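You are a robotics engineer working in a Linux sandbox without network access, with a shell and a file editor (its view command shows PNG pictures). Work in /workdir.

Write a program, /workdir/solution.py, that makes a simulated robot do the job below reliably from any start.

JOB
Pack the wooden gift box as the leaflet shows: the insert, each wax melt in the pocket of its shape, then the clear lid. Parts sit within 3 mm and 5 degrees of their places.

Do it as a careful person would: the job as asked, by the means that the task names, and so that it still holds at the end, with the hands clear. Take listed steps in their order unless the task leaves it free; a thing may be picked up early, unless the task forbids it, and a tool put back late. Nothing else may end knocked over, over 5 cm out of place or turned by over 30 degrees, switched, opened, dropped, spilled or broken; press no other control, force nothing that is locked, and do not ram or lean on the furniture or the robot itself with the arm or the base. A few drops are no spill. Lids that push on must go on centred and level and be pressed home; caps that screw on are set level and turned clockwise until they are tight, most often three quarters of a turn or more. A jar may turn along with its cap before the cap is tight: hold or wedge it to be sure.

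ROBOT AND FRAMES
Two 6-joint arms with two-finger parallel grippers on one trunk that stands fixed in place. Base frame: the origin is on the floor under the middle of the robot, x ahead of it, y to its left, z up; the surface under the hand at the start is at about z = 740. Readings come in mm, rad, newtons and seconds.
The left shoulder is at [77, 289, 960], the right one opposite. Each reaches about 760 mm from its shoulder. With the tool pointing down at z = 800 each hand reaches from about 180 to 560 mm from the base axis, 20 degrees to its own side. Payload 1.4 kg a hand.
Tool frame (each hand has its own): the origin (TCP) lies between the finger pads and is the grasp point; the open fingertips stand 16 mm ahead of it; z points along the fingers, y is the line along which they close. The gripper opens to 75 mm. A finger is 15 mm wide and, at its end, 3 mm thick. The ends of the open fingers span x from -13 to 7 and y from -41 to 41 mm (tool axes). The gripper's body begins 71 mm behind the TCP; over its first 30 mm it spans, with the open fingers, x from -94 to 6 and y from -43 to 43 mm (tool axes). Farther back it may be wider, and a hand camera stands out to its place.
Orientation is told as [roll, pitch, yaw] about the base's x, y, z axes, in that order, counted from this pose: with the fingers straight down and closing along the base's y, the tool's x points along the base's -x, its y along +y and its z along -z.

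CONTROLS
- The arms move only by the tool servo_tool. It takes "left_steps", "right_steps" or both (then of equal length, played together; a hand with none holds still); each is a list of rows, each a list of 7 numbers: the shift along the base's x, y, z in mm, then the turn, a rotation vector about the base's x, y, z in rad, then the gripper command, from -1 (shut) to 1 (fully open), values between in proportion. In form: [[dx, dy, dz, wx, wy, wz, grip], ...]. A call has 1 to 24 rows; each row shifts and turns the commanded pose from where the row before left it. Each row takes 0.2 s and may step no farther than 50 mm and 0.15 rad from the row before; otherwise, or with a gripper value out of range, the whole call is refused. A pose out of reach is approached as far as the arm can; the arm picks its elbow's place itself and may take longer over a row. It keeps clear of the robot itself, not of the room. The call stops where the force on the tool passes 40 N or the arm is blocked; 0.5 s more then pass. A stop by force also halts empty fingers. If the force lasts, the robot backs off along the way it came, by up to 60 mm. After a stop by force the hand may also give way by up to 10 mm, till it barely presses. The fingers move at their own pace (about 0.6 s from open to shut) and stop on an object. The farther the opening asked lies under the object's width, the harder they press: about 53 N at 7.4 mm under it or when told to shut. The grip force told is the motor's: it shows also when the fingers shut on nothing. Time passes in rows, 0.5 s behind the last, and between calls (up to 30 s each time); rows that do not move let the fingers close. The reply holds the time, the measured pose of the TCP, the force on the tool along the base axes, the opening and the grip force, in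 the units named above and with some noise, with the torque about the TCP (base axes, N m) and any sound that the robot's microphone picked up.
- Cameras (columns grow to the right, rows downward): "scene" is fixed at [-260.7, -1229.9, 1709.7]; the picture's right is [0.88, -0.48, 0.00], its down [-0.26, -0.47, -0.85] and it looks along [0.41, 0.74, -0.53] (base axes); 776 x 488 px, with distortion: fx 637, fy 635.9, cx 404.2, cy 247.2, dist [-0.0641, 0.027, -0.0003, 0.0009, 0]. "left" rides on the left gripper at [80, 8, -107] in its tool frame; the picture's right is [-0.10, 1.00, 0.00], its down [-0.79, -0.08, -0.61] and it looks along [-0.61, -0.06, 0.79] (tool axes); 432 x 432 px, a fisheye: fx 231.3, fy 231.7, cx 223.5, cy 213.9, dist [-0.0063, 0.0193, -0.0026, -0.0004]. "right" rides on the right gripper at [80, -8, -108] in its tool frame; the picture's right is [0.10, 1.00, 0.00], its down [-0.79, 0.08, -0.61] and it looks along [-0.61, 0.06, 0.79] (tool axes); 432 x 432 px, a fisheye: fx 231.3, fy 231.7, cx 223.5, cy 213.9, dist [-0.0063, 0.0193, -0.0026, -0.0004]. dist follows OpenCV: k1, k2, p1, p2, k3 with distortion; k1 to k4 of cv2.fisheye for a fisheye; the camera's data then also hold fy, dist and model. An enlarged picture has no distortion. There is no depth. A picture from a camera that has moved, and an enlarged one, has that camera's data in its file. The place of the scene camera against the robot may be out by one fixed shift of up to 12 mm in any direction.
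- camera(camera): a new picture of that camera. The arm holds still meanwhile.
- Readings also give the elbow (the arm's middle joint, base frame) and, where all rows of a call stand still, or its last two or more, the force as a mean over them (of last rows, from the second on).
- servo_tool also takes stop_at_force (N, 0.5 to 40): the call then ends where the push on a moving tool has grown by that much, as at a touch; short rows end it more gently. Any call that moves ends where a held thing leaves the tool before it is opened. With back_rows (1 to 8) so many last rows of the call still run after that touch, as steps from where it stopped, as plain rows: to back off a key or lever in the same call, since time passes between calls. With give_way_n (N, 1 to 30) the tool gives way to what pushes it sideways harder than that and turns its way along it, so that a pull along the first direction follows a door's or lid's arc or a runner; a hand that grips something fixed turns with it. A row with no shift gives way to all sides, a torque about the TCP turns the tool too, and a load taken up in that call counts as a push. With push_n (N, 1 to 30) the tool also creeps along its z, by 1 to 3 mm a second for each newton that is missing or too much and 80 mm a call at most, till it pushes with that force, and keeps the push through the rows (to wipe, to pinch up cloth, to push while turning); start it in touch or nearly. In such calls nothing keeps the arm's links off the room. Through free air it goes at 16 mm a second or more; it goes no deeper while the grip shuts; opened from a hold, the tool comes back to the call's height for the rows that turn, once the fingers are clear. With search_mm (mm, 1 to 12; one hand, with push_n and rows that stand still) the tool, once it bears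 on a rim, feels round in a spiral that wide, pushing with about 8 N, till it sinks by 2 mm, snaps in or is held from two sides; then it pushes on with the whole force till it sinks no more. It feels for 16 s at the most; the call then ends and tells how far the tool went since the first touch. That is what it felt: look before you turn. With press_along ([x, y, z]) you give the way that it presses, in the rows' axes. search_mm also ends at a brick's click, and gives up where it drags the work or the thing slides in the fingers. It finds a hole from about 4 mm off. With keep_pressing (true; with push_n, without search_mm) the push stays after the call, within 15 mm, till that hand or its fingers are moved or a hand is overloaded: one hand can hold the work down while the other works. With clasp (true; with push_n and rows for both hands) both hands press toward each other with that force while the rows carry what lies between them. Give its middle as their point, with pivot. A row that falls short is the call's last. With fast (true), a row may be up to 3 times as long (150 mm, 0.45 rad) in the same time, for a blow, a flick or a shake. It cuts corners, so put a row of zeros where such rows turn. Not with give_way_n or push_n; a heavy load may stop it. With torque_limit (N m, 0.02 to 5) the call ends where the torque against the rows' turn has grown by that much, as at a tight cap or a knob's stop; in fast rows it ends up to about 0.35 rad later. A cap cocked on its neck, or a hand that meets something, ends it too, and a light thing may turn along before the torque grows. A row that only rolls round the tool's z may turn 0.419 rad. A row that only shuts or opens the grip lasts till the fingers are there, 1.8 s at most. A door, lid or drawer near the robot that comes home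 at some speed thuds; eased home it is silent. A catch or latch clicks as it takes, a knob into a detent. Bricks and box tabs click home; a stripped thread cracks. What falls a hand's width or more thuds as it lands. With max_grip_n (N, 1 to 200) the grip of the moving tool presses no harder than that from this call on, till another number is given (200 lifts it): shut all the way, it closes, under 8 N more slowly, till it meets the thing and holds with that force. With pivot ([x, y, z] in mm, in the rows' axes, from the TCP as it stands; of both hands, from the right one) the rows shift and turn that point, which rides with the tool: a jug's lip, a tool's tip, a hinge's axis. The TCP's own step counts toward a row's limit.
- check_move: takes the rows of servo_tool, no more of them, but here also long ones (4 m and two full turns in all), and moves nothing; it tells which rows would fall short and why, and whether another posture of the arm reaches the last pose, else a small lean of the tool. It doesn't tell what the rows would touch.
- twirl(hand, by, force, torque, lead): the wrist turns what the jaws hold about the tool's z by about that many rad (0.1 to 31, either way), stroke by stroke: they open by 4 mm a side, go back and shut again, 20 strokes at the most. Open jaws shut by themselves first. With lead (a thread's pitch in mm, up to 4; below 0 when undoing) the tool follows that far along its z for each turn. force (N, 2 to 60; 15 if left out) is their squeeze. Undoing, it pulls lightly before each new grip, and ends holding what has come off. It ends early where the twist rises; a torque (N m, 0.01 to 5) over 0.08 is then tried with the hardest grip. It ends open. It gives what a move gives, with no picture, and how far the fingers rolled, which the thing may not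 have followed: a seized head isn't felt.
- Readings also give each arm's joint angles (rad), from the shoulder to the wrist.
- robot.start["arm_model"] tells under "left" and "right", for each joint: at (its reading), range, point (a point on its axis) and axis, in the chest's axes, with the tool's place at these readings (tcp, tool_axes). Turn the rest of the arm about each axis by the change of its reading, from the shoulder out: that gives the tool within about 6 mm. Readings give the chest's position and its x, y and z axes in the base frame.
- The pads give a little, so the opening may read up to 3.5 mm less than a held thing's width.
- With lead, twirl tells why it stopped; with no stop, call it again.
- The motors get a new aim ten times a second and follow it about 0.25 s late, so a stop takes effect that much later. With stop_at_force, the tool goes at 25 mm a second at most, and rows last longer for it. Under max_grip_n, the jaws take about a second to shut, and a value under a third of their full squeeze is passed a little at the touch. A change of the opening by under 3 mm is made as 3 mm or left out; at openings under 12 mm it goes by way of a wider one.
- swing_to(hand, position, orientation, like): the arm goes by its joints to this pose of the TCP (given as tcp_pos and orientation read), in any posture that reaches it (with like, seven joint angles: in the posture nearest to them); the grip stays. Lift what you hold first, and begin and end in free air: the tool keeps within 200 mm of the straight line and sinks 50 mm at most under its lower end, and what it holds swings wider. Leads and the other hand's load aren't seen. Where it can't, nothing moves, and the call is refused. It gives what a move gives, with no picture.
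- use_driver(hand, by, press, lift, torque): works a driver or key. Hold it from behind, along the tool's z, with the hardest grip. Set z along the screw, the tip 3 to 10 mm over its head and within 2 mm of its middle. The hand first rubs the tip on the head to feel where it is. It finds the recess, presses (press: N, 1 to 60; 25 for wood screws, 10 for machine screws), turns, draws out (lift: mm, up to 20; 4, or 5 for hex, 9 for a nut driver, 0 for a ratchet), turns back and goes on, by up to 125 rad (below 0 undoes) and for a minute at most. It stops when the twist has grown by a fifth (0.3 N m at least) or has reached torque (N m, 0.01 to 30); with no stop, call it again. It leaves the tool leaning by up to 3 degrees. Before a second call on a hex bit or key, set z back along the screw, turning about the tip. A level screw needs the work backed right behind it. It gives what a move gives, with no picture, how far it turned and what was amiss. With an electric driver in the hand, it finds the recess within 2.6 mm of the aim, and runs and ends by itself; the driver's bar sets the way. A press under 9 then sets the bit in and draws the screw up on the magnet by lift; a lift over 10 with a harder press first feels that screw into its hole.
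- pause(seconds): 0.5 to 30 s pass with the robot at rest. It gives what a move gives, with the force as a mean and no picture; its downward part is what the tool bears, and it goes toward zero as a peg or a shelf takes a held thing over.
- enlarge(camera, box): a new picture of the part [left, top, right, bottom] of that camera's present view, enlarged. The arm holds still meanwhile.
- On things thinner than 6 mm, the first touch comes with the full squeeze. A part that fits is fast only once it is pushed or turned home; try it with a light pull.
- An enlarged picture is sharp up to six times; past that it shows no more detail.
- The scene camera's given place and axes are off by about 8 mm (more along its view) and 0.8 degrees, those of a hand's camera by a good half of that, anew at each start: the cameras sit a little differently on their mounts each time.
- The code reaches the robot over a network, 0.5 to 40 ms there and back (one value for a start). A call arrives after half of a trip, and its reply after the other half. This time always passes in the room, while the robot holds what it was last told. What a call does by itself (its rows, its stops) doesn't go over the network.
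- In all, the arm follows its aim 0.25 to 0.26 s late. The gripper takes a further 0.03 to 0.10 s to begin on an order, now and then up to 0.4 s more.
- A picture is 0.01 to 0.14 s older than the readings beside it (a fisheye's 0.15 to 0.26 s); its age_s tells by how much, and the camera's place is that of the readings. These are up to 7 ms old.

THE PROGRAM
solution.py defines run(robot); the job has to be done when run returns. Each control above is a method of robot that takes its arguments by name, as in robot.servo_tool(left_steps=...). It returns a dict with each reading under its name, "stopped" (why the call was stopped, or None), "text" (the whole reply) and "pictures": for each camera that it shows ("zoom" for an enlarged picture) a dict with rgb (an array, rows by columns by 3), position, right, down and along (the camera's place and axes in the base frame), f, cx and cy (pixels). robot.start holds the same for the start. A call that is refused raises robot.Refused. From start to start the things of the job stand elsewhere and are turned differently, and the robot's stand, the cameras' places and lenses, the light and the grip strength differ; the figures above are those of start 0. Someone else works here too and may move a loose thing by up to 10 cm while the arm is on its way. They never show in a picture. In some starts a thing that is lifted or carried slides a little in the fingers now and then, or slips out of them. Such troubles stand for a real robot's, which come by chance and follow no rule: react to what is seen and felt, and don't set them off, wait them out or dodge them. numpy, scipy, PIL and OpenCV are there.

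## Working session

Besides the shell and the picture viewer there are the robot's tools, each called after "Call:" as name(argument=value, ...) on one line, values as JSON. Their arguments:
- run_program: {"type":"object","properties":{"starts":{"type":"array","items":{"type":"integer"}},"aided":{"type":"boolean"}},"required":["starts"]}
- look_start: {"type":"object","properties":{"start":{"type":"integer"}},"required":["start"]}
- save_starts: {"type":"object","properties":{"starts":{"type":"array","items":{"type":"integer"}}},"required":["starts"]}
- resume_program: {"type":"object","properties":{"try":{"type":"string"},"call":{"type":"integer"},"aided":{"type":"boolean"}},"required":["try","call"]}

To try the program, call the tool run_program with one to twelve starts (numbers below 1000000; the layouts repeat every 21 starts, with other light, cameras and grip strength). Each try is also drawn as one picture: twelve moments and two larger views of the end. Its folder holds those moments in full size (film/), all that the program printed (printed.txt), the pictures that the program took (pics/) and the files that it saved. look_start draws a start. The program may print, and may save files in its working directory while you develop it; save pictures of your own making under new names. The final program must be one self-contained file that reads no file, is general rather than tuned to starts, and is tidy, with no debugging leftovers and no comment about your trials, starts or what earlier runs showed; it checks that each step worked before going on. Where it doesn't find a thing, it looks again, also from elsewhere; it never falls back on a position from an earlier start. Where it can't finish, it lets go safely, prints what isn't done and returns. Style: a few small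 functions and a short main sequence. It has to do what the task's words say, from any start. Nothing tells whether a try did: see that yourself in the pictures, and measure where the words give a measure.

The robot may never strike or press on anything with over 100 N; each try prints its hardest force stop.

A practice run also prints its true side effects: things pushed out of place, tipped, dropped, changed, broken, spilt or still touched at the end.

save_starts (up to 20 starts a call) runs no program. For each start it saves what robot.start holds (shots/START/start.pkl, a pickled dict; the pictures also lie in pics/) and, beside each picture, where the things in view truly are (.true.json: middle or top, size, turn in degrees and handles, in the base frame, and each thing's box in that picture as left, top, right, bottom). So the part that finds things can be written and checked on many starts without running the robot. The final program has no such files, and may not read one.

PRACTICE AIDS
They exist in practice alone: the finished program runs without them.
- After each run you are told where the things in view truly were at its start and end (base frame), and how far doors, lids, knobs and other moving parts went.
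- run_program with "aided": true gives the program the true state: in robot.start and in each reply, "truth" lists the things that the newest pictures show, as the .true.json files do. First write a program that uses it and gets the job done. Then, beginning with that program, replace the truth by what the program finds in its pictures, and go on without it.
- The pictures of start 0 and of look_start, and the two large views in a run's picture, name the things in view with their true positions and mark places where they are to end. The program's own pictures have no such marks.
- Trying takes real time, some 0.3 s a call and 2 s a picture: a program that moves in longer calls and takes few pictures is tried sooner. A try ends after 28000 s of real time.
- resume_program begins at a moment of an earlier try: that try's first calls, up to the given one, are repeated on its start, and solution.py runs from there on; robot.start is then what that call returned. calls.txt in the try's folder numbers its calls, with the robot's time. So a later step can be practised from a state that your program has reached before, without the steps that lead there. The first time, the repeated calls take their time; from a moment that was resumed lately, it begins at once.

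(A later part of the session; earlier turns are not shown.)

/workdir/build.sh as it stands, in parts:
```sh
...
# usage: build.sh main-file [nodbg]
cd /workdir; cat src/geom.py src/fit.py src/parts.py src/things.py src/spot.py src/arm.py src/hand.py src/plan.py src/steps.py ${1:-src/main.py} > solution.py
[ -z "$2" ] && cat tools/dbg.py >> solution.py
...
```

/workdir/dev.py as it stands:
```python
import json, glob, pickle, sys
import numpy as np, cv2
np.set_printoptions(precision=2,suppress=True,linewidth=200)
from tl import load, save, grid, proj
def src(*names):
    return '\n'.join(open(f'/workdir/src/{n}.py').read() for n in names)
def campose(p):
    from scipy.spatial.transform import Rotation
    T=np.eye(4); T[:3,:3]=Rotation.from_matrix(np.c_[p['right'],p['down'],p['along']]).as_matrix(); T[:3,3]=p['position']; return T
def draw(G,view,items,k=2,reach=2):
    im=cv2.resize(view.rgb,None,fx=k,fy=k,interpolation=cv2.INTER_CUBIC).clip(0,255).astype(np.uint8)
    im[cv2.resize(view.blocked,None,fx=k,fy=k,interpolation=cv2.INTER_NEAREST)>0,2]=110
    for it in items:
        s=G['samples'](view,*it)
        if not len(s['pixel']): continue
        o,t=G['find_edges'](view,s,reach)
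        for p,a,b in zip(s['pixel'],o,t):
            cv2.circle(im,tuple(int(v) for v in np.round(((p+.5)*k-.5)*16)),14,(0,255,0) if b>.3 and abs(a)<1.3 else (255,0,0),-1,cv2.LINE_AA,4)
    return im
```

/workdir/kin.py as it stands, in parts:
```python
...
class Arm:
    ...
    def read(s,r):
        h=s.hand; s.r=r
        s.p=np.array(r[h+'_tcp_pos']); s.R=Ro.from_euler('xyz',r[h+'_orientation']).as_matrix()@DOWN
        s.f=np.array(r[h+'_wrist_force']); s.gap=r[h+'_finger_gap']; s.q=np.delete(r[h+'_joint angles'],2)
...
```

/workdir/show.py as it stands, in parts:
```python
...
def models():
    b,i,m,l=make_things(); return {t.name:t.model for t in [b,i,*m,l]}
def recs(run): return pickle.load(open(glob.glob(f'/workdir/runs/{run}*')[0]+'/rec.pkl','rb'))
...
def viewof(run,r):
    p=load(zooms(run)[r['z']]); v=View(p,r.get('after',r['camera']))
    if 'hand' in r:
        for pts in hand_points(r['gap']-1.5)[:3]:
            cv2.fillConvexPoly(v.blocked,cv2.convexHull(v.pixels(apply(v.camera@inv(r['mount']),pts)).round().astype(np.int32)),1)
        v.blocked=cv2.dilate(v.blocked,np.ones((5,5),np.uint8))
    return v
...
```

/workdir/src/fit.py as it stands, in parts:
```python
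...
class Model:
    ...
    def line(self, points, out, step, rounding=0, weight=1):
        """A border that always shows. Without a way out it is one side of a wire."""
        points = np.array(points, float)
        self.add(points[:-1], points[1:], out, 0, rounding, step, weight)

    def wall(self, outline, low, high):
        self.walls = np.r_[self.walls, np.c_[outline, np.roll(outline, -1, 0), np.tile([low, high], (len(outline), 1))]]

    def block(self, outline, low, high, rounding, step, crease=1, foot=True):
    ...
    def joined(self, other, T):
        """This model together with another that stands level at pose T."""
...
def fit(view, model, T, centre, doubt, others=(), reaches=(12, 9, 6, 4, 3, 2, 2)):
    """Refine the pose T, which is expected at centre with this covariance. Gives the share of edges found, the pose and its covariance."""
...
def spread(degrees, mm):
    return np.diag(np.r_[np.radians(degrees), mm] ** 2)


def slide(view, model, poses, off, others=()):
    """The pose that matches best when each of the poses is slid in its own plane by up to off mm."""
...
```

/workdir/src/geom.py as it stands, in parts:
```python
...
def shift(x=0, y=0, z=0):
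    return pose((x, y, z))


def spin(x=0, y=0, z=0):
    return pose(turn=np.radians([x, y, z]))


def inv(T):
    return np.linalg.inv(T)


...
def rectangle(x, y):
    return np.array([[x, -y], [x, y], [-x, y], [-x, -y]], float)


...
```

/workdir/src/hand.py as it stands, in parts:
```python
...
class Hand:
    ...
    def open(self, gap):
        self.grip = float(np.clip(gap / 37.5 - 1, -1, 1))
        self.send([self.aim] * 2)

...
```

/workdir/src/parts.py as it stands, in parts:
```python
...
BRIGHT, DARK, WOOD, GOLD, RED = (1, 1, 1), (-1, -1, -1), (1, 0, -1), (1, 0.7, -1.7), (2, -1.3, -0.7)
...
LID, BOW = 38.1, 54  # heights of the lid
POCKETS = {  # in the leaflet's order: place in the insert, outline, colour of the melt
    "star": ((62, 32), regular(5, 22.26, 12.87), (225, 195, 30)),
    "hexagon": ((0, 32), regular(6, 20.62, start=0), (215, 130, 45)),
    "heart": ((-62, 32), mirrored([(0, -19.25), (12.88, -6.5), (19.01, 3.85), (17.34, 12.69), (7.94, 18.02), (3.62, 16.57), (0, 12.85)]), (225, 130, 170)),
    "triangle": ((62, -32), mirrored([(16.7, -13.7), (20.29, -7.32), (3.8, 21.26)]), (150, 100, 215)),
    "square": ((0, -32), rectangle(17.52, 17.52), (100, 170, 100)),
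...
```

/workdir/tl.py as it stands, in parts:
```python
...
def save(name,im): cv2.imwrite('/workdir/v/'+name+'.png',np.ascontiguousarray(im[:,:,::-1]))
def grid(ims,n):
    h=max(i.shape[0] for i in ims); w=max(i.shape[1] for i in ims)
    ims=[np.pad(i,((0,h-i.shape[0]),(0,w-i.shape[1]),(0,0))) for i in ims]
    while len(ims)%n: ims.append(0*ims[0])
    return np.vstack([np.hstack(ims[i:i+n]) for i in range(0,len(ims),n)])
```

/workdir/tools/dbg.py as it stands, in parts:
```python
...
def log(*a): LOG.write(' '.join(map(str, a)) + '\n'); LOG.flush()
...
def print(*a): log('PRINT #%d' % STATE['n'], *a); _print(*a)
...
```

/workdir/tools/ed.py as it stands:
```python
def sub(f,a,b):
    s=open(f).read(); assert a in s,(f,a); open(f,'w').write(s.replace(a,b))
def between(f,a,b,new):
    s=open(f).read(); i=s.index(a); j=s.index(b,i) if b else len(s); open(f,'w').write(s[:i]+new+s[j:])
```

```bash
cd /workdir && cat tools/dbg.py show.py; cat /tmp/a.py; ls runs shots; ls tools
```

```text
# ================================================================ dev harness (not part of the final program)
import pickle, time, traceback
np.set_printoptions(precision=1, suppress=True, linewidth=200)
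LOG = open('log.txt', 'w'); REC = []; STATE = dict(n=0, truth=[], t=0)
def log(*a): LOG.write(' '.join(map(str, a)) + '\n'); LOG.flush()
class Spy:
    def __init__(s, robot): s.r = robot; s.start = robot.start; s.Refused = robot.Refused
    def __getattr__(s, name):
        def call(**k):
            r = getattr(s.r, name)(**k); STATE['n'] += 1; STATE['z'] = STATE.get('z', -1) + (name == 'enlarge')
            if r.get('truth'): STATE['truth'] = r['truth']
            STATE['t'] = r.get('time_s', STATE['t']); STATE['last'] = r
            if r.get('stopped'): log('   !!STOP', r['stopped'])
            for line in str(r.get('text', '')).split('\n'):
                if any(w in line.lower() for w in ('sound', 'thud', 'click', 'hear', 'short', 'keeps clear')): log('   !!', line[:200])
            return r
        return call
def truth_of(name):
    key = {'box': 'gift box', 'insert': 'insert', 'lid': 'ribboned lid'}.get(name, name + ' wax')
    for t in STATE['truth']:
        if key in t['name']: return t
def tstr(name):
    t = truth_of(name)
    return '' if not t else 'true %s z%s yaw %s tilt %s' % (t['centre'][:2], t['foot_top_z'][0], t['yaw'], t['tilt'])
def pstr(T): return '%s yaw %.1f tilt %.1f' % (T[:3, 3], yaw_of(T), tilt_of(T))
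_fit = fit
def fit(view, model, T, *a, **k):
    r = _fit(view, model, T, *a, **k); STATE.setdefault('found', []).append(r[0]); STATE['fit'] = r; return r
def hook(cls, name, before=None, after=None):
    f = getattr(cls, name)
    def g(*a, **k):
        if before: before(*a, **k)
        r = f(*a, **k)
        if after: after(r, *a, **k)
        return r
    setattr(cls, name, g)
def m0(job, hand, view, thing, *a, **k):
    STATE['found'] = []
    REC.append(dict(n=STATE['n'], z=STATE['z'], name=thing.name, camera=view.camera.copy(), prior=thing.pose.copy(), hand=hand.pose, gap=hand.gap, side=hand.side, args=(a, k),
                    motors=hand.motors.copy(), play=hand.play.copy(), offsets=hand.offsets.copy(), doubt=hand.doubt.copy(), mount=hand.mount, held=thing.holder is hand,
                    others=[(o.name, o.pose) for o in job.others(thing)], truth=STATE['truth']))
def m1(r, job, hand, view, thing, *a, **k):
    REC[-1].update(ok=r, pose=thing.pose.copy(), found=STATE['found'], after=view.camera.copy())
    log('  #%d %s %s %s f%d' % (STATE['n'], thing.name, 'ok' if r else 'FAIL', '%.2f(%d)' % (max(STATE['found']), len(STATE['found'])), view.f), pstr(thing.pose), tstr(thing.name))
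hook(Job, 'measure', m0, m1)
hook(Job, 'sight', None, lambda r, *a, **k: log('  misfit %.1f %.1f %.1f' % r, apply(inv(a[2].goal()), a[2].pose[:3, 3]), np.degrees(rotvec(inv(a[2].goal()) @ a[2].pose))))
for nm in ('pick', 'put_in', 'put_down', 'let_go', 'pack', 'shove', 'recover'):
    if hasattr(Job, nm): hook(Job, nm, lambda *a, nm=nm, **k: log('%s #%d t%.0f' % (nm.upper(), STATE['n'], STATE['t']), *[getattr(x, 'name', getattr(x, 'side', '')) for x in a[1:]]))
hook(Hand, 'settle', lambda h, *a, **k: STATE.update(n0=STATE['n']), lambda r, h, goal, *a, **k: log('  settle x%d' % (STATE['n'] - STATE['n0']), (h.pose - goal)[:3, 3], '%.1fdeg' % angle(inv(goal) @ h.pose), 'F', np.array(STATE['last'][h.side + '_wrist_force'])))
hook(Hand, 'shut', None, lambda r, h, *a: log('  shut gap', h.gap, STATE['last'][h.side + '_gripper_force']))
hook(Hand, 'find_fingers', None, lambda r, h: log('fingers', h.side, '%.2f' % STATE['fit'][0], (h.mount @ inv(inv(h.reading(h.robot.start)) @ camera_pose(h.lens)))[:3, 3]))
def sw0(h, change, down, **k): STATE['q0'] = h.links.copy()
def sw1(r, h, change, down, **k): log('    swoop', np.round(1000 * (change + np.zeros(6))).astype(int), '%.1f' % down, 'did', np.round(1000 * (h.links - STATE['q0'])).astype(int), 'off %.1f' % STATE.get('off', 0))
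hook(Hand, 'swoop', sw0, sw1)
hook(Hand, 'correction', None, lambda r, *a: STATE.update(off=r[1]))
_plan = plan
def plan(part, *a, **k):
    r = _plan(part, *a, **k); G = part.pose @ r[1][0]; hd = lambda G: np.degrees(np.arctan2(-G[0, 1], G[1, 1]))
    log(' plan %s width %.0f lean %.0f head %.0f>%.0f' % (r[0], r[1][1], np.degrees(np.arccos(-G[2, 2].clip(-1, 1))), hd(G), hd(r[2] @ r[1][0])), '' if r[3] else 'via ' + pstr(r[2])); return r
_print = print
def print(*a): log('PRINT #%d' % STATE['n'], *a); _print(*a)
hook(Job, 'survey', None, lambda r, job, hand: log('SURVEY #%d lost' % STATE['n'], [t.name for t in job.things if t.lost], hand.side, hand.offsets * 1000))
hook(Hand, 'zoom', None, lambda v, h, *a: REC.append(dict(n=STATE['n'], z=STATE['z'], name='zoom', camera=v.camera, gap=h.gap, mount=h.mount, hand=h.pose, truth=STATE['truth'])))
_run = run
def run(robot):
    t0 = time.process_time()
    try: _run(Spy(robot))
    except Exception: log(traceback.format_exc()); print(traceback.format_exc()[-600:])
    log('END calls %d sim %.0f cpu %.0f' % (STATE['n'], STATE['t'], time.process_time() - t0))
    pickle.dump(REC, open('rec.pkl', 'wb'))
"""show.py RUN n1 n2 ... : draw the recorded fits of these calls"""
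import sys; sys.path.insert(0,'/workdir')
from dev import *
exec(src('geom','fit','parts','things','arm','hand'))
def models():
    b,i,m,l=make_things(); return {t.name:t.model for t in [b,i,*m,l]}
def recs(run): return pickle.load(open(glob.glob(f'/workdir/runs/{run}*')[0]+'/rec.pkl','rb'))
def zooms(run): return sorted(glob.glob(glob.glob(f'/workdir/runs/{run}*')[0]+'/pics/*_zoom.png'),key=lambda f:int(f.split('/')[-1].split('_')[0]))
def viewof(run,r):
    p=load(zooms(run)[r['z']]); v=View(p,r.get('after',r['camera']))
    if 'hand' in r:
        for pts in hand_points(r['gap']-1.5)[:3]:
            cv2.fillConvexPoly(v.blocked,cv2.convexHull(v.pixels(apply(v.camera@inv(r['mount']),pts)).round().astype(np.int32)),1)
        v.blocked=cv2.dilate(v.blocked,np.ones((5,5),np.uint8))
    return v
if __name__=='__main__':
    run=sys.argv[1]; R=recs(run); M=models(); ims=[]; args=sys.argv[2:]; k=1
    if args[0]=='big': k=2; args=args[1:]
    for n in map(int,args):
        r0=[r for r in R if r['n']==n]; rs=[r for r in r0 if 'pose' in r]
        if not rs: ims.append(cv2.resize(load(zooms(run)[r0[0]['z']])['rgb'],None,fx=k,fy=k)); continue
        v=viewof(run,rs[-1]); fix=lambda r,T: v.camera@inv(r['after'])@T
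        ims.append(draw(globals(),v,[(M[r['name']],fix(r,r['pose']),[(M[o],T) for o,T in r['others']]) for r in rs],k=k))
    save('f',grid(ims,min(len(ims),4//k)))
import sys; sys.path.insert(0,'/workdir'); sys.path.insert(0,'/workdir/tools')
import show; from show import *
from ba import ba
R=recs('019'); M=models(); obs=[]
rs=[r for r in R if r['name']=='lid' and r.get('ok')]
for r in rs:
    v=viewof('019',r); T=slide(v,M['lid'],[r['pose']@shift(z=z) for z in (-3,0,3)],16)
    f,T,_=fit(v,M['lid'],T,T,spread([3,3,5],[9,9,5]))
    print(r['n'],'%.2f %.2f'%(max(r['found']),f),(inv(r['pose'])@T)[:3,3],end=' | ')
    if f>.78: obs.append([v,T])
par=dict(bx=104.8,by=71.7,bz=2.8,rx=106.3,ry=6.,lx=37.,lz=42.,lw=10.5,a=[36.,13.,44.],b=[31.,15.,47.],c=[12.,7.5,49.],ux=36.,uz=52.)
def build(p):
    model, band = Model(), at_height(rectangle(p['bx'], p['by'])[[0, 1, 2, 3, 0]], 2.8)
    model.line(band, 0, GOLD, 0.95); model.line(band[::-1], 0, GOLD, 0.95); rx=p['rx']; ry=p['ry']
    for x in (1, -1):
        model.wall(np.array([(105 * x, -7), (105 * x, 7)]), 0, LID - 1)
        model.line([(rx * x, -5, LID), (rx * x, 5, LID)], (x, 0, 0), RED)
        for y in (1, -1):
            model.line([(42 * x, ry * y, LID), (rx * x, ry * y, LID), (rx * x, ry * y, 2)], (0, y, 0), RED)
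        model.block(np.array([(p['c'][0],-p['c'][1]),(p['b'][0],-p['b'][1]),(p['lx'],-p['a'][1]),(p['lx'],p['a'][1]),(p['b'][0],p['b'][1]),(p['c'][0],p['c'][1])])*x,p['lz'],p['uz'],1.5,RED,0.3)
    return model
p=ba(build,par,['bx','by','rx','ry','lx','lz','a','b','c','uz'],obs,rounds=(6,4,3,2,2))
print(p); m=build(p)
print(['%.2f'%fit(v,m,T,T,spread([3,3,5],[9,9,5]),reaches=(2,))[0] for v,T in obs])
save('f',grid([draw(globals(),obs[k][0],[(m,obs[k][1])],k=2) for k in (0,3,8,-3)],2))
runs:
002_start1
003_start8
004_start19
004_start5
004_start8
005_start8
006_start9
007_start9
008_start13
008_start16
009_start1
010_start1
011_start3
012_start3
013_start3
014_start3
014_start8
015_start3
016_start3
017_start3
018_start3
019_start3

shots:
0
1
10
11
12
13
14
15
16
17
18
19
2
3
4
5
6
7
8
9
ba.py
dbg.py
ed.py
h.py
```

View /workdir/start0/pics/000_scene.png

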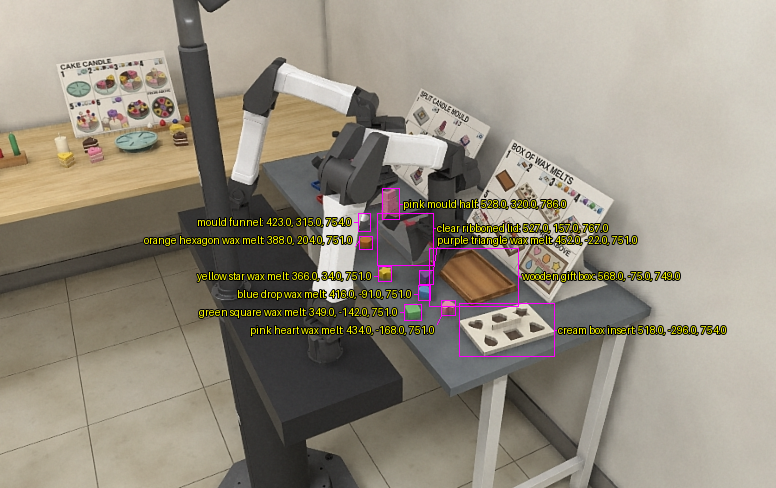

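View /workdir/v/f.png

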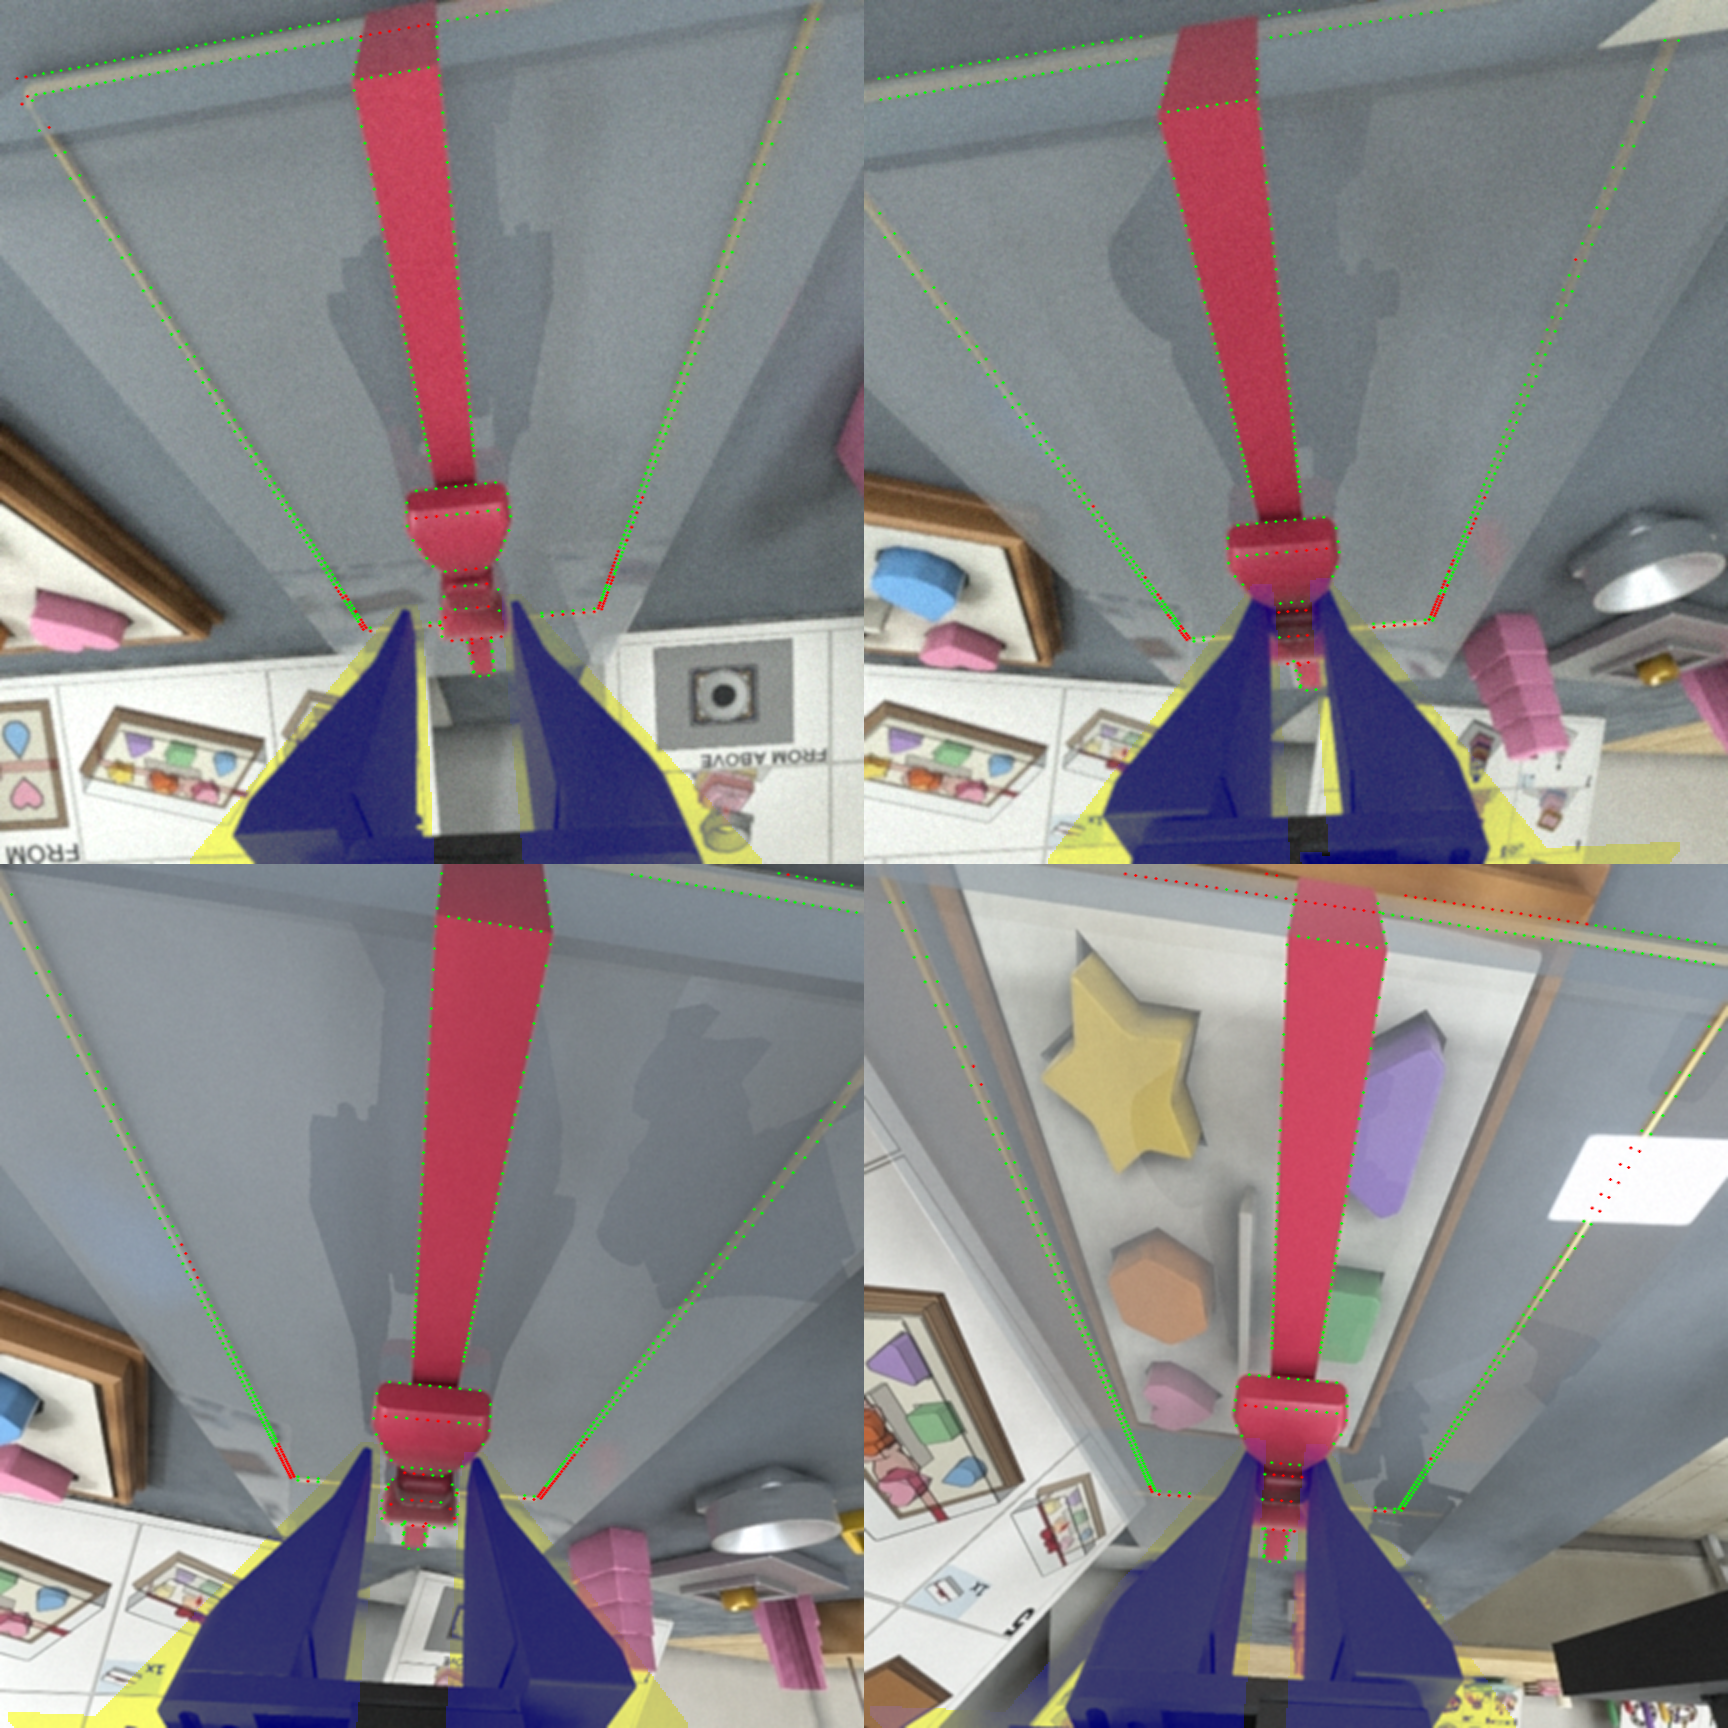

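```bash
cd /workdir && sed -i "s/\['bx','by','rx','ry','lx','lz','a','b','c','uz'\]/['rx','ry','lx','lz','a','b','c','uz']/; s/lx=37.,lz=42.,lw=10.5,a=\[36.,13.,44.\],b=\[31.,15.,47.\],c=\[12.,7.5,49.\],ux=36.,uz=52./lx=37.,lz=41.,a=[36.,14.],b=[30.,14.8],c=[11.3,9.4],uz=52./; s/slide(v,M\['lid'\],\[r\['pose'\]@shift(z=z) for z in (-3,0,3)\],16)/slide(v,M['lid'],[r['pose']@shift(z=z) for z in (-3,0,3)],12)/" /tmp/a.py && python3 /tmp/a.py 2>&1 | tail -8 | cut -c1-1500; cat dev.py | head -60
```

```text
9 0.77 0.78 [0.11 0.18 0.34] | 871 0.78 0.84 [-4.1  -0.09 -1.11] | 873 0.75 0.87 [-4.34 -0.08 -0.79] | 879 0.74 0.73 [-0.12  0.02  0.12] | 882 0.75 0.74 [-0.01  0.    0.01] | 887 0.80 0.79 [-4.43 -0.01  0.02] | 944 0.73 0.84 [-4.86  0.1  -0.75] | 949 0.82 0.81 [ 0.   -0.   -0.02] | 956 0.85 0.82 [ 0.15 -0.21  0.46] | 962 0.85 0.85 [ 0.01 -0.03  0.01] | 968 0.87 0.86 [-0.01  0.01 -0.02] | 974 0.82 0.82 [-0.    0.   -0.02] | 977 0.87 0.86 [0. 0. 0.] | 982 0.92 0.91 [-0.   -0.01  0.  ] | 998 0.94 0.94 [0. 0. 0.] | 1012 0.86 0.86 [ 0.   -0.01 -0.01] | 1017 0.82 0.82 [-0.34 -0.03  0.01] | 1020 0.76 0.82 [ 0.12  0.07 -1.05] | 1026 0.69 0.85 [-3.11 -0.04 -0.84] | 1032 0.78 0.82 [-2.49  0.08 -0.52] | 1038 0.77 0.85 [-2.56 -0.06 -0.66] | 1041 0.87 0.86 [ 0.02 -0.03 -0.15] | 1046 0.86 0.85 [0.01 0.01 0.03] | 1061 0.82 0.80 [-0.01 -0.02 -0.01] | 1075 0.89 0.89 [-0. -0.  0.] | rms 0.3045812529889758 inl 0.5603565458761537
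{'bx': array(104.8), 'by': array(71.7), 'bz': array(2.8), 'rx': array(106.08), 'ry': array(5.93), 'lx': array(37.05), 'lz': array(39.73), 'a': array([36.  , 13.94]), 'b': array([29.58, 14.82]), 'c': array([11.13,  9.31]), 'uz': array(50.5)}
['0.86', '0.88', '0.78', '0.87', '0.85', '0.85', '0.85', '0.87', '0.86', '0.88', '0.90', '0.93', '0.88', '0.84', '0.82', '0.87', '0.88', '0.89', '0.88', '0.85', '0.84', '0.90']
import json, glob, pickle, sys
import numpy as np, cv2
np.set_printoptions(precision=2,suppress=True,linewidth=200)
from tl import load, save, grid, proj
def src(*names):
    return '\n'.join(open(f'/workdir/src/{n}.py').read() for n in names)
def campose(p):
    from scipy.spatial.transform import Rotation
    T=np.eye(4); T[:3,:3]=Rotation.from_matrix(np.c_[p['right'],p['down'],p['along']]).as_matrix(); T[:3,3]=p['position']; return T
def draw(G,view,items,k=2,reach=2):
    im=cv2.resize(view.rgb,None,fx=k,fy=k,interpolation=cv2.INTER_CUBIC).clip(0,255).astype(np.uint8)
    im[cv2.resize(view.blocked,None,fx=k,fy=k,interpolation=cv2.INTER_NEAREST)>0,2]=110
    for it in items:
        s=G['samples'](view,*it)
        if not len(s['pixel']): continue
        o,t=G['find_edges'](view,s,reach)
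        for p,a,b in zip(s['pixel'],o,t):
            cv2.circle(im,tuple(int(v) for v in np.round(((p+.5)*k-.5)*16)),14,(0,255,0) if b>.3 and abs(a)<1.3 else (255,0,0),-1,cv2.LINE_AA,4)
    return im
```

```bash
cd /workdir && python3 - <<'E'
L=open('runs/019_start3/log.txt').read().split('\n')
import re
for i,l in enumerate(L):
    if l.startswith(('PUT_IN','LET_GO','END')): print(l)
    if 'swoop [0 0 0 0 0 0]' in l and float(l.split(']')[1].split()[0])>0:
        prev=[x for x in L[max(0,i-4):i] if 'misfit' in x][-1:]
        nxt=[x for x in L[i:i+6] if 'misfit' in x][:1]
        print('   ',prev[0][9:] if prev else '', '|',l.split('did')[1].split('off')[0],'|',nxt[0][9:] if nxt else '')
E
ls -la --time-style=full-iso runs/019_start3/pics | sed -n '4p;$p'; ls runs/019_start3
```

```text
PUT_IN #51 t68 right insert 
    2.5 15.9 22.5 [-1.5  1.9 19.2] [ 2.2  0.6 -0. ] |  [ 0 27  0  0  0  0]  | 1.8 3.5 7.1 [ 0.9 -1.2  5.3] [ 1.  -0.4  0.2]
LET_GO #117 t166 right insert
PUT_IN #132 t187 right star 
    3.5 15.0 15.7 [ 2.9 -1.9 15.4] [-0.2 -1.   0.1] |  [ 0 16  1  0  0  0]  | 1.2 6.4 6.9 [-0.7  0.6  6.6] [0.7 0.2 0.8]
    3.1 15.6 16.2 [ 2.5 -1.5 15.9] [ 0.  -1.   0.5] |  [ 0 19  0  0  0  0]  | 2.4 6.9 8.0 [-1.7  1.4  7.5] [1.4 0.4 0.7]
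    2.9 11.3 12.0 [ 1.8 -1.7 11.7] [ 0.5 -0.8 -1.3] |  [ 0 11  1  0  0  0]  | 0.7 5.5 6.3 [ 0.2 -0.3  5.9] [ 1.2 -0.3 -1.1]
    0.2 11.5 12.3 [-0.   0.1 11.9] [ 0.7 -0.9 -0.1] |  [ 0 10  2  0  0  0]  | 5.0 7.6 9.0 [-4.1  2.7  8.2] [2.  0.4 0.1]
    2.7 15.0 16.1 [ 1.9 -1.8 15.6] [-0.1 -1.6 -0.5] |  [ 0 17  0  0  0  0]  | 2.3 7.2 7.9 [-2.1  0.8  7.5] [ 1.  -0.3 -0.3]
    6.2 15.7 17.0 [ 4.8 -3.5 16.3] [-0.2 -1.9 -0.8] |  [ 0 27  0  0  0  0]  | 1.2 0.6 1.7 [ 1.1 -0.5  1.1] [ 1.6 -0.4 -0. ]
LET_GO #191 t262 right star
PUT_IN #234 t331 right hexagon 
    2.1 14.9 16.6 [ 2.  -0.5 15.8] [ 1.2 -2.6 -0. ] |  [ 0 15  0  0  0  0]  | 2.2 6.2 7.8 [-1.6 -0.7  7. ] [-0.1 -2.4 -1.4]
    0.5 12.4 14.5 [-0.  -0.1 13.5] [-0.8 -3.1  1.2] |  [0 9 3 0 0 0]  | 3.6 5.5 7.0 [-2.9 -0.1  6.2] [-0.6 -2.2  2.3]
    3.4 13.5 15.2 [ 3.1 -0.  14.4] [ 1.5 -2.4  0.9] |  [ 0 14  0  0  0  0]  | 0.5 5.4 6.9 [-0.4 -0.3  6.1] [ 0.4 -2.3 -0.2]
    0.9 13.1 14.8 [-0.3 -0.6 14. ] [-0.4 -2.5 -0.6] |  [ 0 13  0  0  0  0]  | 3.8 6.3 7.3 [-3.7 -0.5  6.8] [-0.5 -1.4  0.4]
    0.8 13.0 15.0 [ 0.5 -0.3 14. ] [ 0.8 -2.9  0.8] |  [ 0  8  7 -7  0  0]  | 2.8 6.1 7.6 [-2.7 -0.5  6.9] [-0.3 -2.2  0.1]
    5.4 10.4 13.7 [-4.8  0.8 12.1] [ 0.2 -4.9  1.4] |  [ 0  5  7 -5  0  0]  | 8.2 6.5 9.5 [-7.8  0.9  8. ] [ 0.6 -4.4  1.1]
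    3.4 12.8 16.2 [-3.2 -0.8 14.5] [ 2.6 -5.  -0.3] |  [ 0 13 -1  0  0  0]  | 6.5 6.2 9.3 [-6.1 -0.9  7.8] [ 2.3 -4.6 -1. ]
PUT_IN #499 t704 right hexagon 
    3.3 15.2 15.7 [ 3.  -0.1 15.5] [-0.5 -0.6 -1.3] |  [ 0  6 15 -7  0  0]  | 1.4 6.2 6.5 [-1.4  0.1  6.4] [-0.1  0.4 -0. ]
    3.0 14.3 15.1 [ 2.7 -0.4 14.7] [ 1.1 -0.2  0.8] |  [ 0 20 -2  0  0  0]  | 0.9 5.6 5.8 [-0.3 -0.5  5.7] [-0.2  0.2  0.9]
    1.7 9.9 10.4 [ 1.6 -0.4 10.1] [ 0.8 -0.2  0.3] |  [ 0  5  1 -3  0  0]  | 0.6 5.3 5.6 [-0.  -0.6  5.5] [-0.4  0.1  0. ]
    1.2 7.8 8.8 [-1.  -0.3  8.3] [ 1.4  0.5 -0.6] |  [0 5 0 0 0 0]  | 2.4 5.5 5.7 [-2.1 -0.3  5.6] [ 0.1 -0.2  0.8]
    1.2 10.5 11.2 [ 1.1 -0.2 10.8] [ 0.9 -0.5 -0.2] |  [0 7 0 0 0 0]  | 1.7 6.5 6.7 [-1.6 -0.3  6.6] [0.2 0.3 0.3]
    4.5 12.4 13.2 [ 4.  -0.1 12.8] [ 0.4 -1.1 -1.6] |  [ 0 13  0  0  0  0]  | 0.5 4.7 5.1 [0.4 0.2 4.9] [0.5 0.2 0.1]
LET_GO #550 t764 right hexagon
PUT_IN #570 t794 right heart 
    1.5 13.0 13.3 [-0.4  0.8 13.1] [0.3 0.3 1.5] |  [0 8 3 0 0 0]  | 3.0 6.4 8.3 [ 1.2 -1.9  7.3] [0.8 3.  2.7]
    2.3 13.0 13.5 [-0.9  1.9 13.3] [-0.6  0.6 -0.8] |  [ 0 17  0 -1  0  0]  | 1.0 2.7 4.3 [0.  0.1 3.7] [-1.3  2.4 -2.4]
LET_GO #617 t866 right heart
PUT_IN #645 t902 right triangle 
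    3.0 13.2 14.6 [ 2.7 -0.5 13.9] [-0.4 -2.2 -0.6] |  [ 0 17  0 -6  0  0]  | 0.8 5.3 5.8 [-0.7 -0.2  5.6] [ 0.1 -0.7 -0.3]
    1.5 12.6 14.0 [ 1.3 -0.4 13.3] [-0.2 -2.2  0.6] |  [ 0 13  1 -4  0  0]  | 2.3 6.4 7.0 [-1.9 -0.3  6.7] [ 0.3 -0.9  1.1]
    3.6 12.5 14.8 [ 3.5 -0.2 13.7] [ 0.4 -3.5 -0.2] |  [ 0 25  0 -5  0  0]  | 0.8 0.8 1.9 [-0.6  0.2  1.5] [ 1.1 -1.5  0.3]
LET_GO #717 t1001 right triangle
PUT_IN #736 t1027 right square 
    1.6 12.3 14.7 [ 1.2 -0.3 13.5] [ 1.4 -3.1 -1. ] |  [ 0 12  0  0  0  0]  | 3.4 6.8 8.9 [-1.2 -1.9  7.9] [ 0.7 -3.  -3. ]
    0.9 12.5 15.3 [ 0.2  0.8 13.9] [ 1.7 -3.3 -0.3] |  [ 0 24  0 -7  0  0]  | 3.0 0.4 3.3 [-0.9 -1.8  1.8] [-0.2 -5.  -2.6]
LET_GO #807 t1123 right square
PUT_IN #824 t1153 left drop 
PUT_IN #833 t1164 left drop 
    3.4 13.8 14.4 [ 2.1  2.4 14.1] [0.9 0.6 0.6] |  [ 0 26 -2 -4  0  0]  | 0.8 2.7 3.9 [-0.5 -0.1  3.3] [0.5 2.4 0.8]
LET_GO #865 t1206 left drop
PUT_IN #882 t1229 left lid 
LET_GO #946 t1347 left lid
PUT_IN #977 t1399 right lid 
PUT_IN #995 t1438 right lid 
LET_GO #1014 t1478 right lid
PUT_IN #1041 t1511 right lid 
PUT_IN #1058 t1546 right lid 
LET_GO #1077 t1586 right lid
END calls 1119 sim 1673 cpu 119
-rw-r--r-- 1 agent agent    272 1970-01-01 00:00:00.000000000 +0000 000_left.json
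-rw-r--r-- 1 agent agent 243273 1970-01-01 00:00:00.000000000 +0000 999_zoom.png
calls.txt
film
film.png
log.txt
pics
printed.txt
rec.pkl
solution.py
```

```bash
cd /workdir && for r in 016 017 018 019; do echo $r; grep -A4 '^LET_GO' runs/${r}_start3/log.txt | grep -v '^--' | grep -E 'LET_GO|misfit' | cut -c1-120 | paste - - | head -12; done; cat runs/019_start3/printed.txt | tail -5; grep -c . runs/019_start3/calls.txt; sed -n 1,5p runs/019_start3/calls.txt | cut -c1-200
```

```text
016
017
018
019
LET_GO #117 t166 right insert	  misfit 2.5 -2.5 -0.8 [ 1.1 -2.1 -1.6] [-0.6 -0.1 -0.1]
LET_GO #191 t262 right star	  misfit 0.5 -0.9 -0.4 [-0.3  0.2 -0.6] [-0.2 -0.7  0.4]
LET_GO #550 t764 right hexagon	  misfit 2.2 -1.6 -1.4 [-0.6 -0.4 -1.5] [-0.3 -0.1  4.1]
LET_GO #617 t866 right heart	  misfit 1.9 -1.1 0.3 [ 0.6 -1.3 -0.3] [-1.1  2.1 -1.4]
LET_GO #717 t1001 right triangle	  misfit 1.6 -1.7 -1.0 [-1.4 -0.  -1.3] [ 0.8 -0.9  0.6]
LET_GO #807 t1123 right square	  misfit 1.2 -1.4 -0.8 [-0.7 -0.8 -1.1] [-0.1 -0.9 -0.2]
LET_GO #865 t1206 left drop	  misfit 0.4 0.4 0.9 [-0.1 -0.2  0.7] [0.2 0.8 0.6]
LET_GO #946 t1347 left lid	LET_GO #1014 t1478 right lid
LET_GO #1077 t1586 right lid	
the insert isn't where it was
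the insert isn't where it was
the insert isn't where it was
the lid isn't where it was
not done: lid
1119
1 0.1 s enlarge
2 0.2 s enlarge
3 1.6 s servo_tool
4 5.7 s servo_tool
5 9.0 s servo_tool
```

```bash
cd /workdir && python3 - <<'E'
L=open('runs/019_start3/log.txt').read().split('\n')
import re
cur=[]
for l in L:
    if l.startswith(('PUT_IN','END')): print(' '.join(cur)); cur=[]; print(l,end=' ')
    m=re.match(r'\s+#(\d+) (insert|box) (ok|FAIL) ([\d.]+)',l)
    if m and len(cur)<14: cur.append(m.group(2)[0]+m.group(4)+('!' if m.group(3)=='FAIL' else ''))
E
sed -n '/^PUT_IN #882/,/^LET_GO #946/p' runs/019_start3/log.txt | cut -c1-170 | head -24
```

```text
b0.78 i0.27! i0.17! i0.83 i0.90 i0.90 i0.92 i0.90
PUT_IN #51 t68 right insert  i0.89 b0.33! b0.59! b0.63 i0.89 b0.98 i0.88 b0.97 i0.87 b1.00 i0.88 b0.95 i0.89 b0.99
PUT_IN #132 t187 right star  i0.80 i0.75 i0.78 i0.94 i0.76 i0.88 i0.77 i0.95 i0.78 i0.95 i0.82 i0.76 i0.93 i0.86
PUT_IN #234 t331 right hexagon  i0.88 i0.91 i0.91 i0.89 i0.90 i0.90 i0.92 i0.91 i0.91 i0.91 i0.90 i0.89 i0.90 i0.88
PUT_IN #499 t704 right hexagon  i0.88 i0.88 i0.92 i0.88 i0.88 i0.91 i0.87 i0.91 i0.91 i0.91 i0.91 i0.89 i0.91 i0.88
PUT_IN #570 t794 right heart  i0.88 i0.94 i0.92 i0.92 i0.92 i0.92 i0.95 i0.93 i0.92 i0.93 i0.92
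PUT_IN #645 t902 right triangle  i0.82 i0.86 i0.93 i0.82 i0.92 i0.92 i0.83 i0.93 i0.79 i0.87 i0.94 i0.94 i0.82 i0.94
PUT_IN #736 t1027 right square  i0.84 i0.90 i0.94 i0.88 i0.92 i0.87 i0.86 i0.89 i0.89 i0.88 i0.87 i0.87 i0.91 i0.88
PUT_IN #824 t1153 left drop  i0.22! i0.38! i0.37! i0.77
PUT_IN #833 t1164 left drop  i0.45! i0.57! i0.62 i0.94 i0.92 i0.93 i0.95 i0.93 i0.94 i0.92 i0.87
PUT_IN #882 t1229 left lid  i0.56! i0.59! i0.60! i0.08! i0.05! i0.17! i0.21! i0.31! i0.26! i0.66! i0.01! i0.04! i0.06! i0.05!
PUT_IN #977 t1399 right lid  i0.55! i0.25! i0.54! i0.36! i0.80
PUT_IN #995 t1438 right lid  i0.13! i0.23! i0.17! i0.87
PUT_IN #1041 t1511 right lid  i0.24! i0.25! i0.49! i0.83
PUT_IN #1058 t1546 right lid  i0.15! i0.33! i0.37! i0.86
END calls 1119 sim 1673 cpu 119 PUT_IN #882 t1229 left lid 
  #887 lid ok 0.80(7) f213 [498.3 -17.4 770.8] yaw 93.7 tilt 1.7 true [511.0, -28.0] z764.0 yaw -89.0 tilt 1
  #887 insert FAIL 0.56(7) f213 [500.8 -22.1 746.1] yaw -86.3 tilt 0.1 true [513.0, -28.0] z746.0 yaw -90.0 tilt 0
  #888 insert FAIL 0.59(7) f213 [500.8 -22.1 746.1] yaw -86.3 tilt 0.1 true [513.0, -28.0] z746.0 yaw -90.0 tilt 0
  #889 insert FAIL 0.60(7) f213 [500.8 -22.1 746.1] yaw -86.3 tilt 0.1 true [513.0, -28.0] z746.0 yaw -90.0 tilt 0
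PRINT #889 the insert isn't where it was
RECOVER #889 t1240 lid
SURVEY #894 lost ['insert'] left [-0.   5.4  8.4 80.9 44.6  2.9]
SURVEY #896 lost ['insert'] left [-0.   5.4  8.4 80.9 44.6  2.9]
  #901 insert FAIL 0.08(2) f555 [ 612. -412.  740.] yaw 0.0 tilt 0.0 true [513.0, -28.0] z746.0 yaw -90.0 tilt 0
  #902 insert FAIL 0.05(2) f674 [ 692. -412.  740.] yaw 0.0 tilt 0.0 true [513.0, -28.0] z746.0 yaw -90.0 tilt 0
SURVEY #902 lost ['insert'] right [  0.   16.1 -33.6  -8.8 -27.5  29.1]
  #905 insert FAIL 0.17(2) f649 [ 520. -412.  740.] yaw 0.0 tilt 0.0 true [513.0, -28.0] z746.0 yaw -90.0 tilt 0
  #906 insert FAIL 0.21(2) f332 [ 256. -288.  740.] yaw 90.0 tilt 0.0 true [513.0, -28.0] z746.0 yaw -90.0 tilt 0
SURVEY #906 lost ['insert'] right [  0.   16.1 -33.6  -8.8 -27.5  29.1]
  #912 insert FAIL 0.31(4) f573 [ 720. -112.  740.] yaw 5.0 tilt 0.0 true [513.0, -28.0] z746.0 yaw -90.0 tilt 0
SURVEY #912 lost ['insert'] left [-0.   5.4  8.4 80.9 44.6  2.9]
  #915 insert FAIL 0.26(4) f604 [672.  64. 740.] yaw 75.0 tilt 0.0 true [513.0, -28.0] z746.0 yaw -90.0 tilt 0
SURVEY #915 lost ['insert'] left [-0.   5.4  8.4 80.9 44.6  2.9]
SURVEY #917 lost ['insert'] left [-0.   5.4  8.4 80.9 44.6  2.9]
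SURVEY #919 lost ['insert'] left [-0.   5.4  8.4 80.9 44.6  2.9]
  #926 insert FAIL 0.66(7) f338 [524. -32. 740.] yaw 90.0 tilt 0.0 true [513.0, -28.0] z746.0 yaw -90.0 tilt 0
SURVEY #926 lost ['insert'] right [  0.   16.1 -33.6  -8.8 -27.5  29.1]
  #929 insert FAIL 0.01(2) f612 [ 624. -516.  740.] yaw 150.0 tilt 0.0 true [513.0, -28.0] z746.0 yaw -90.0 tilt 0
```

```bash
cd /workdir && PYTHONPATH=tools python3 - <<'E'
from ed import *
sub('src/parts.py','''    for x in (1, -1):
        model.wall(np.array([(105 * x, -7), (105 * x, 7)]), 0, LID - 1)
        model.line([(106.3 * x, -5, LID), (106.3 * x, 5, LID)], (x, 0, 0), RED)
        for y in (1, -1):
            model.line([(40 * x, 6 * y, LID), (106.3 * x, 6 * y, LID), (106.3 * x, 6 * y, 2)], (0, y, 0), RED)
''','''    loop = np.array([(11.1, -9.3), (29.6, -14.8), (37, -13.9), (37, 13.9), (29.6, 14.8), (11.1, 9.3)])
    for x in (1, -1):
        model.block(loop * x, 39.7, 50.5, 1.5, RED, 0.3)
        model.wall(np.array([(105 * x, -7), (105 * x, 7)]), 0, LID - 1)
        model.line([(106.1 * x, -5, LID), (106.1 * x, 5, LID)], (x, 0, 0), RED)
        for y in (1, -1):
            model.line([(42 * x, 5.95 * y, LID), (106.1 * x, 5.95 * y, LID), (106.1 * x, 5.95 * y, 2)], (0, y, 0), RED)
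    model.tops.append((rectangle(106, 6.5), LID - 0.5))
''')
E
cat > /tmp/b.py <<'E'
import sys; sys.path.insert(0,'/workdir'); sys.path.insert(0,'/workdir/tools')
import show; from show import *
R=recs('019'); M=models(); ims=[]
whole=M['insert'].joined(M['box'],shift(z=-6))
for n,(p,_,_) in POCKETS.items(): whole=whole.joined(M[n],shift(*p,4))
for n in (887,889,926,):
    r=[r for r in R if r['n']==n and r['name']=='insert'][-1]; v=viewof('019',r)
    oth=[(M[o],T) for o,T in r['others']]; lid=[(M[o],T) for o,T in r['others'] if o=='lid']
    T0=r['prior'] if n<900 else r['prior']@shift(z=6)@spin(z=180)
    T=slide(v,whole,[T0@spin(z=a)@shift(z=z) for a in (-4,-2,0,2,4) for z in (-5,0,5)],25,lid)
    f,T,_=fit(v,whole,T,T,spread([3,3,5],[9,9,5]),lid)
    oth=[(M[o],T@shift(*POCKETS[o][0],4)) for o in POCKETS]+lid
    fi,Ti,Ci=fit(v,M['insert'],T,T,spread([3,3,5],[9,9,5]),oth+[(M['box'],T@shift(z=-6))],reaches=(4,3,2,2))
    fb,Tb,Cb=fit(v,M['box'],T@shift(z=-6),T@shift(z=-6),spread([3,3,5],[9,9,5]),oth+[(M['insert'],T)],reaches=(4,3,2,2))
    print(n,'whole %.2f insert %.2f box %.2f'%(f,fi,fb),(inv(T0)@T)[:3,3],(inv(T)@Ti)[:3,3],(inv(T)@Tb)[:3,3],np.sqrt(np.diag(Cb))[3:])
    if n!=889: ims+= [draw(globals(),v,[(whole,T,lid)],k=2),draw(globals(),v,[(M['box'],Tb,oth+[(M['insert'],T)]),(M['insert'],Ti,oth)],k=2)]
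save('f',grid(ims,2))
E
python3 /tmp/b.py
```

```text
887 whole 0.65 insert 0.86 box 0.66 [0.19 0.87 4.98] [ 0.73  0.16 -0.47] [-0.01  0.93 -6.2 ] [0.15 0.27 0.31]
889 whole 0.69 insert 0.85 box 0.66 [-0.74 -0.13  4.73] [ 0.83 -0.08 -0.76] [ 0.06  0.97 -6.3 ] [0.11 0.33 0.32]
926 whole 0.83 insert 0.69 box 0.97 [-2.06  0.79 -3.56] [0.46 0.13 0.34] [-0.2  -0.23 -4.74] [0.13 0.12 0.4 ]
```

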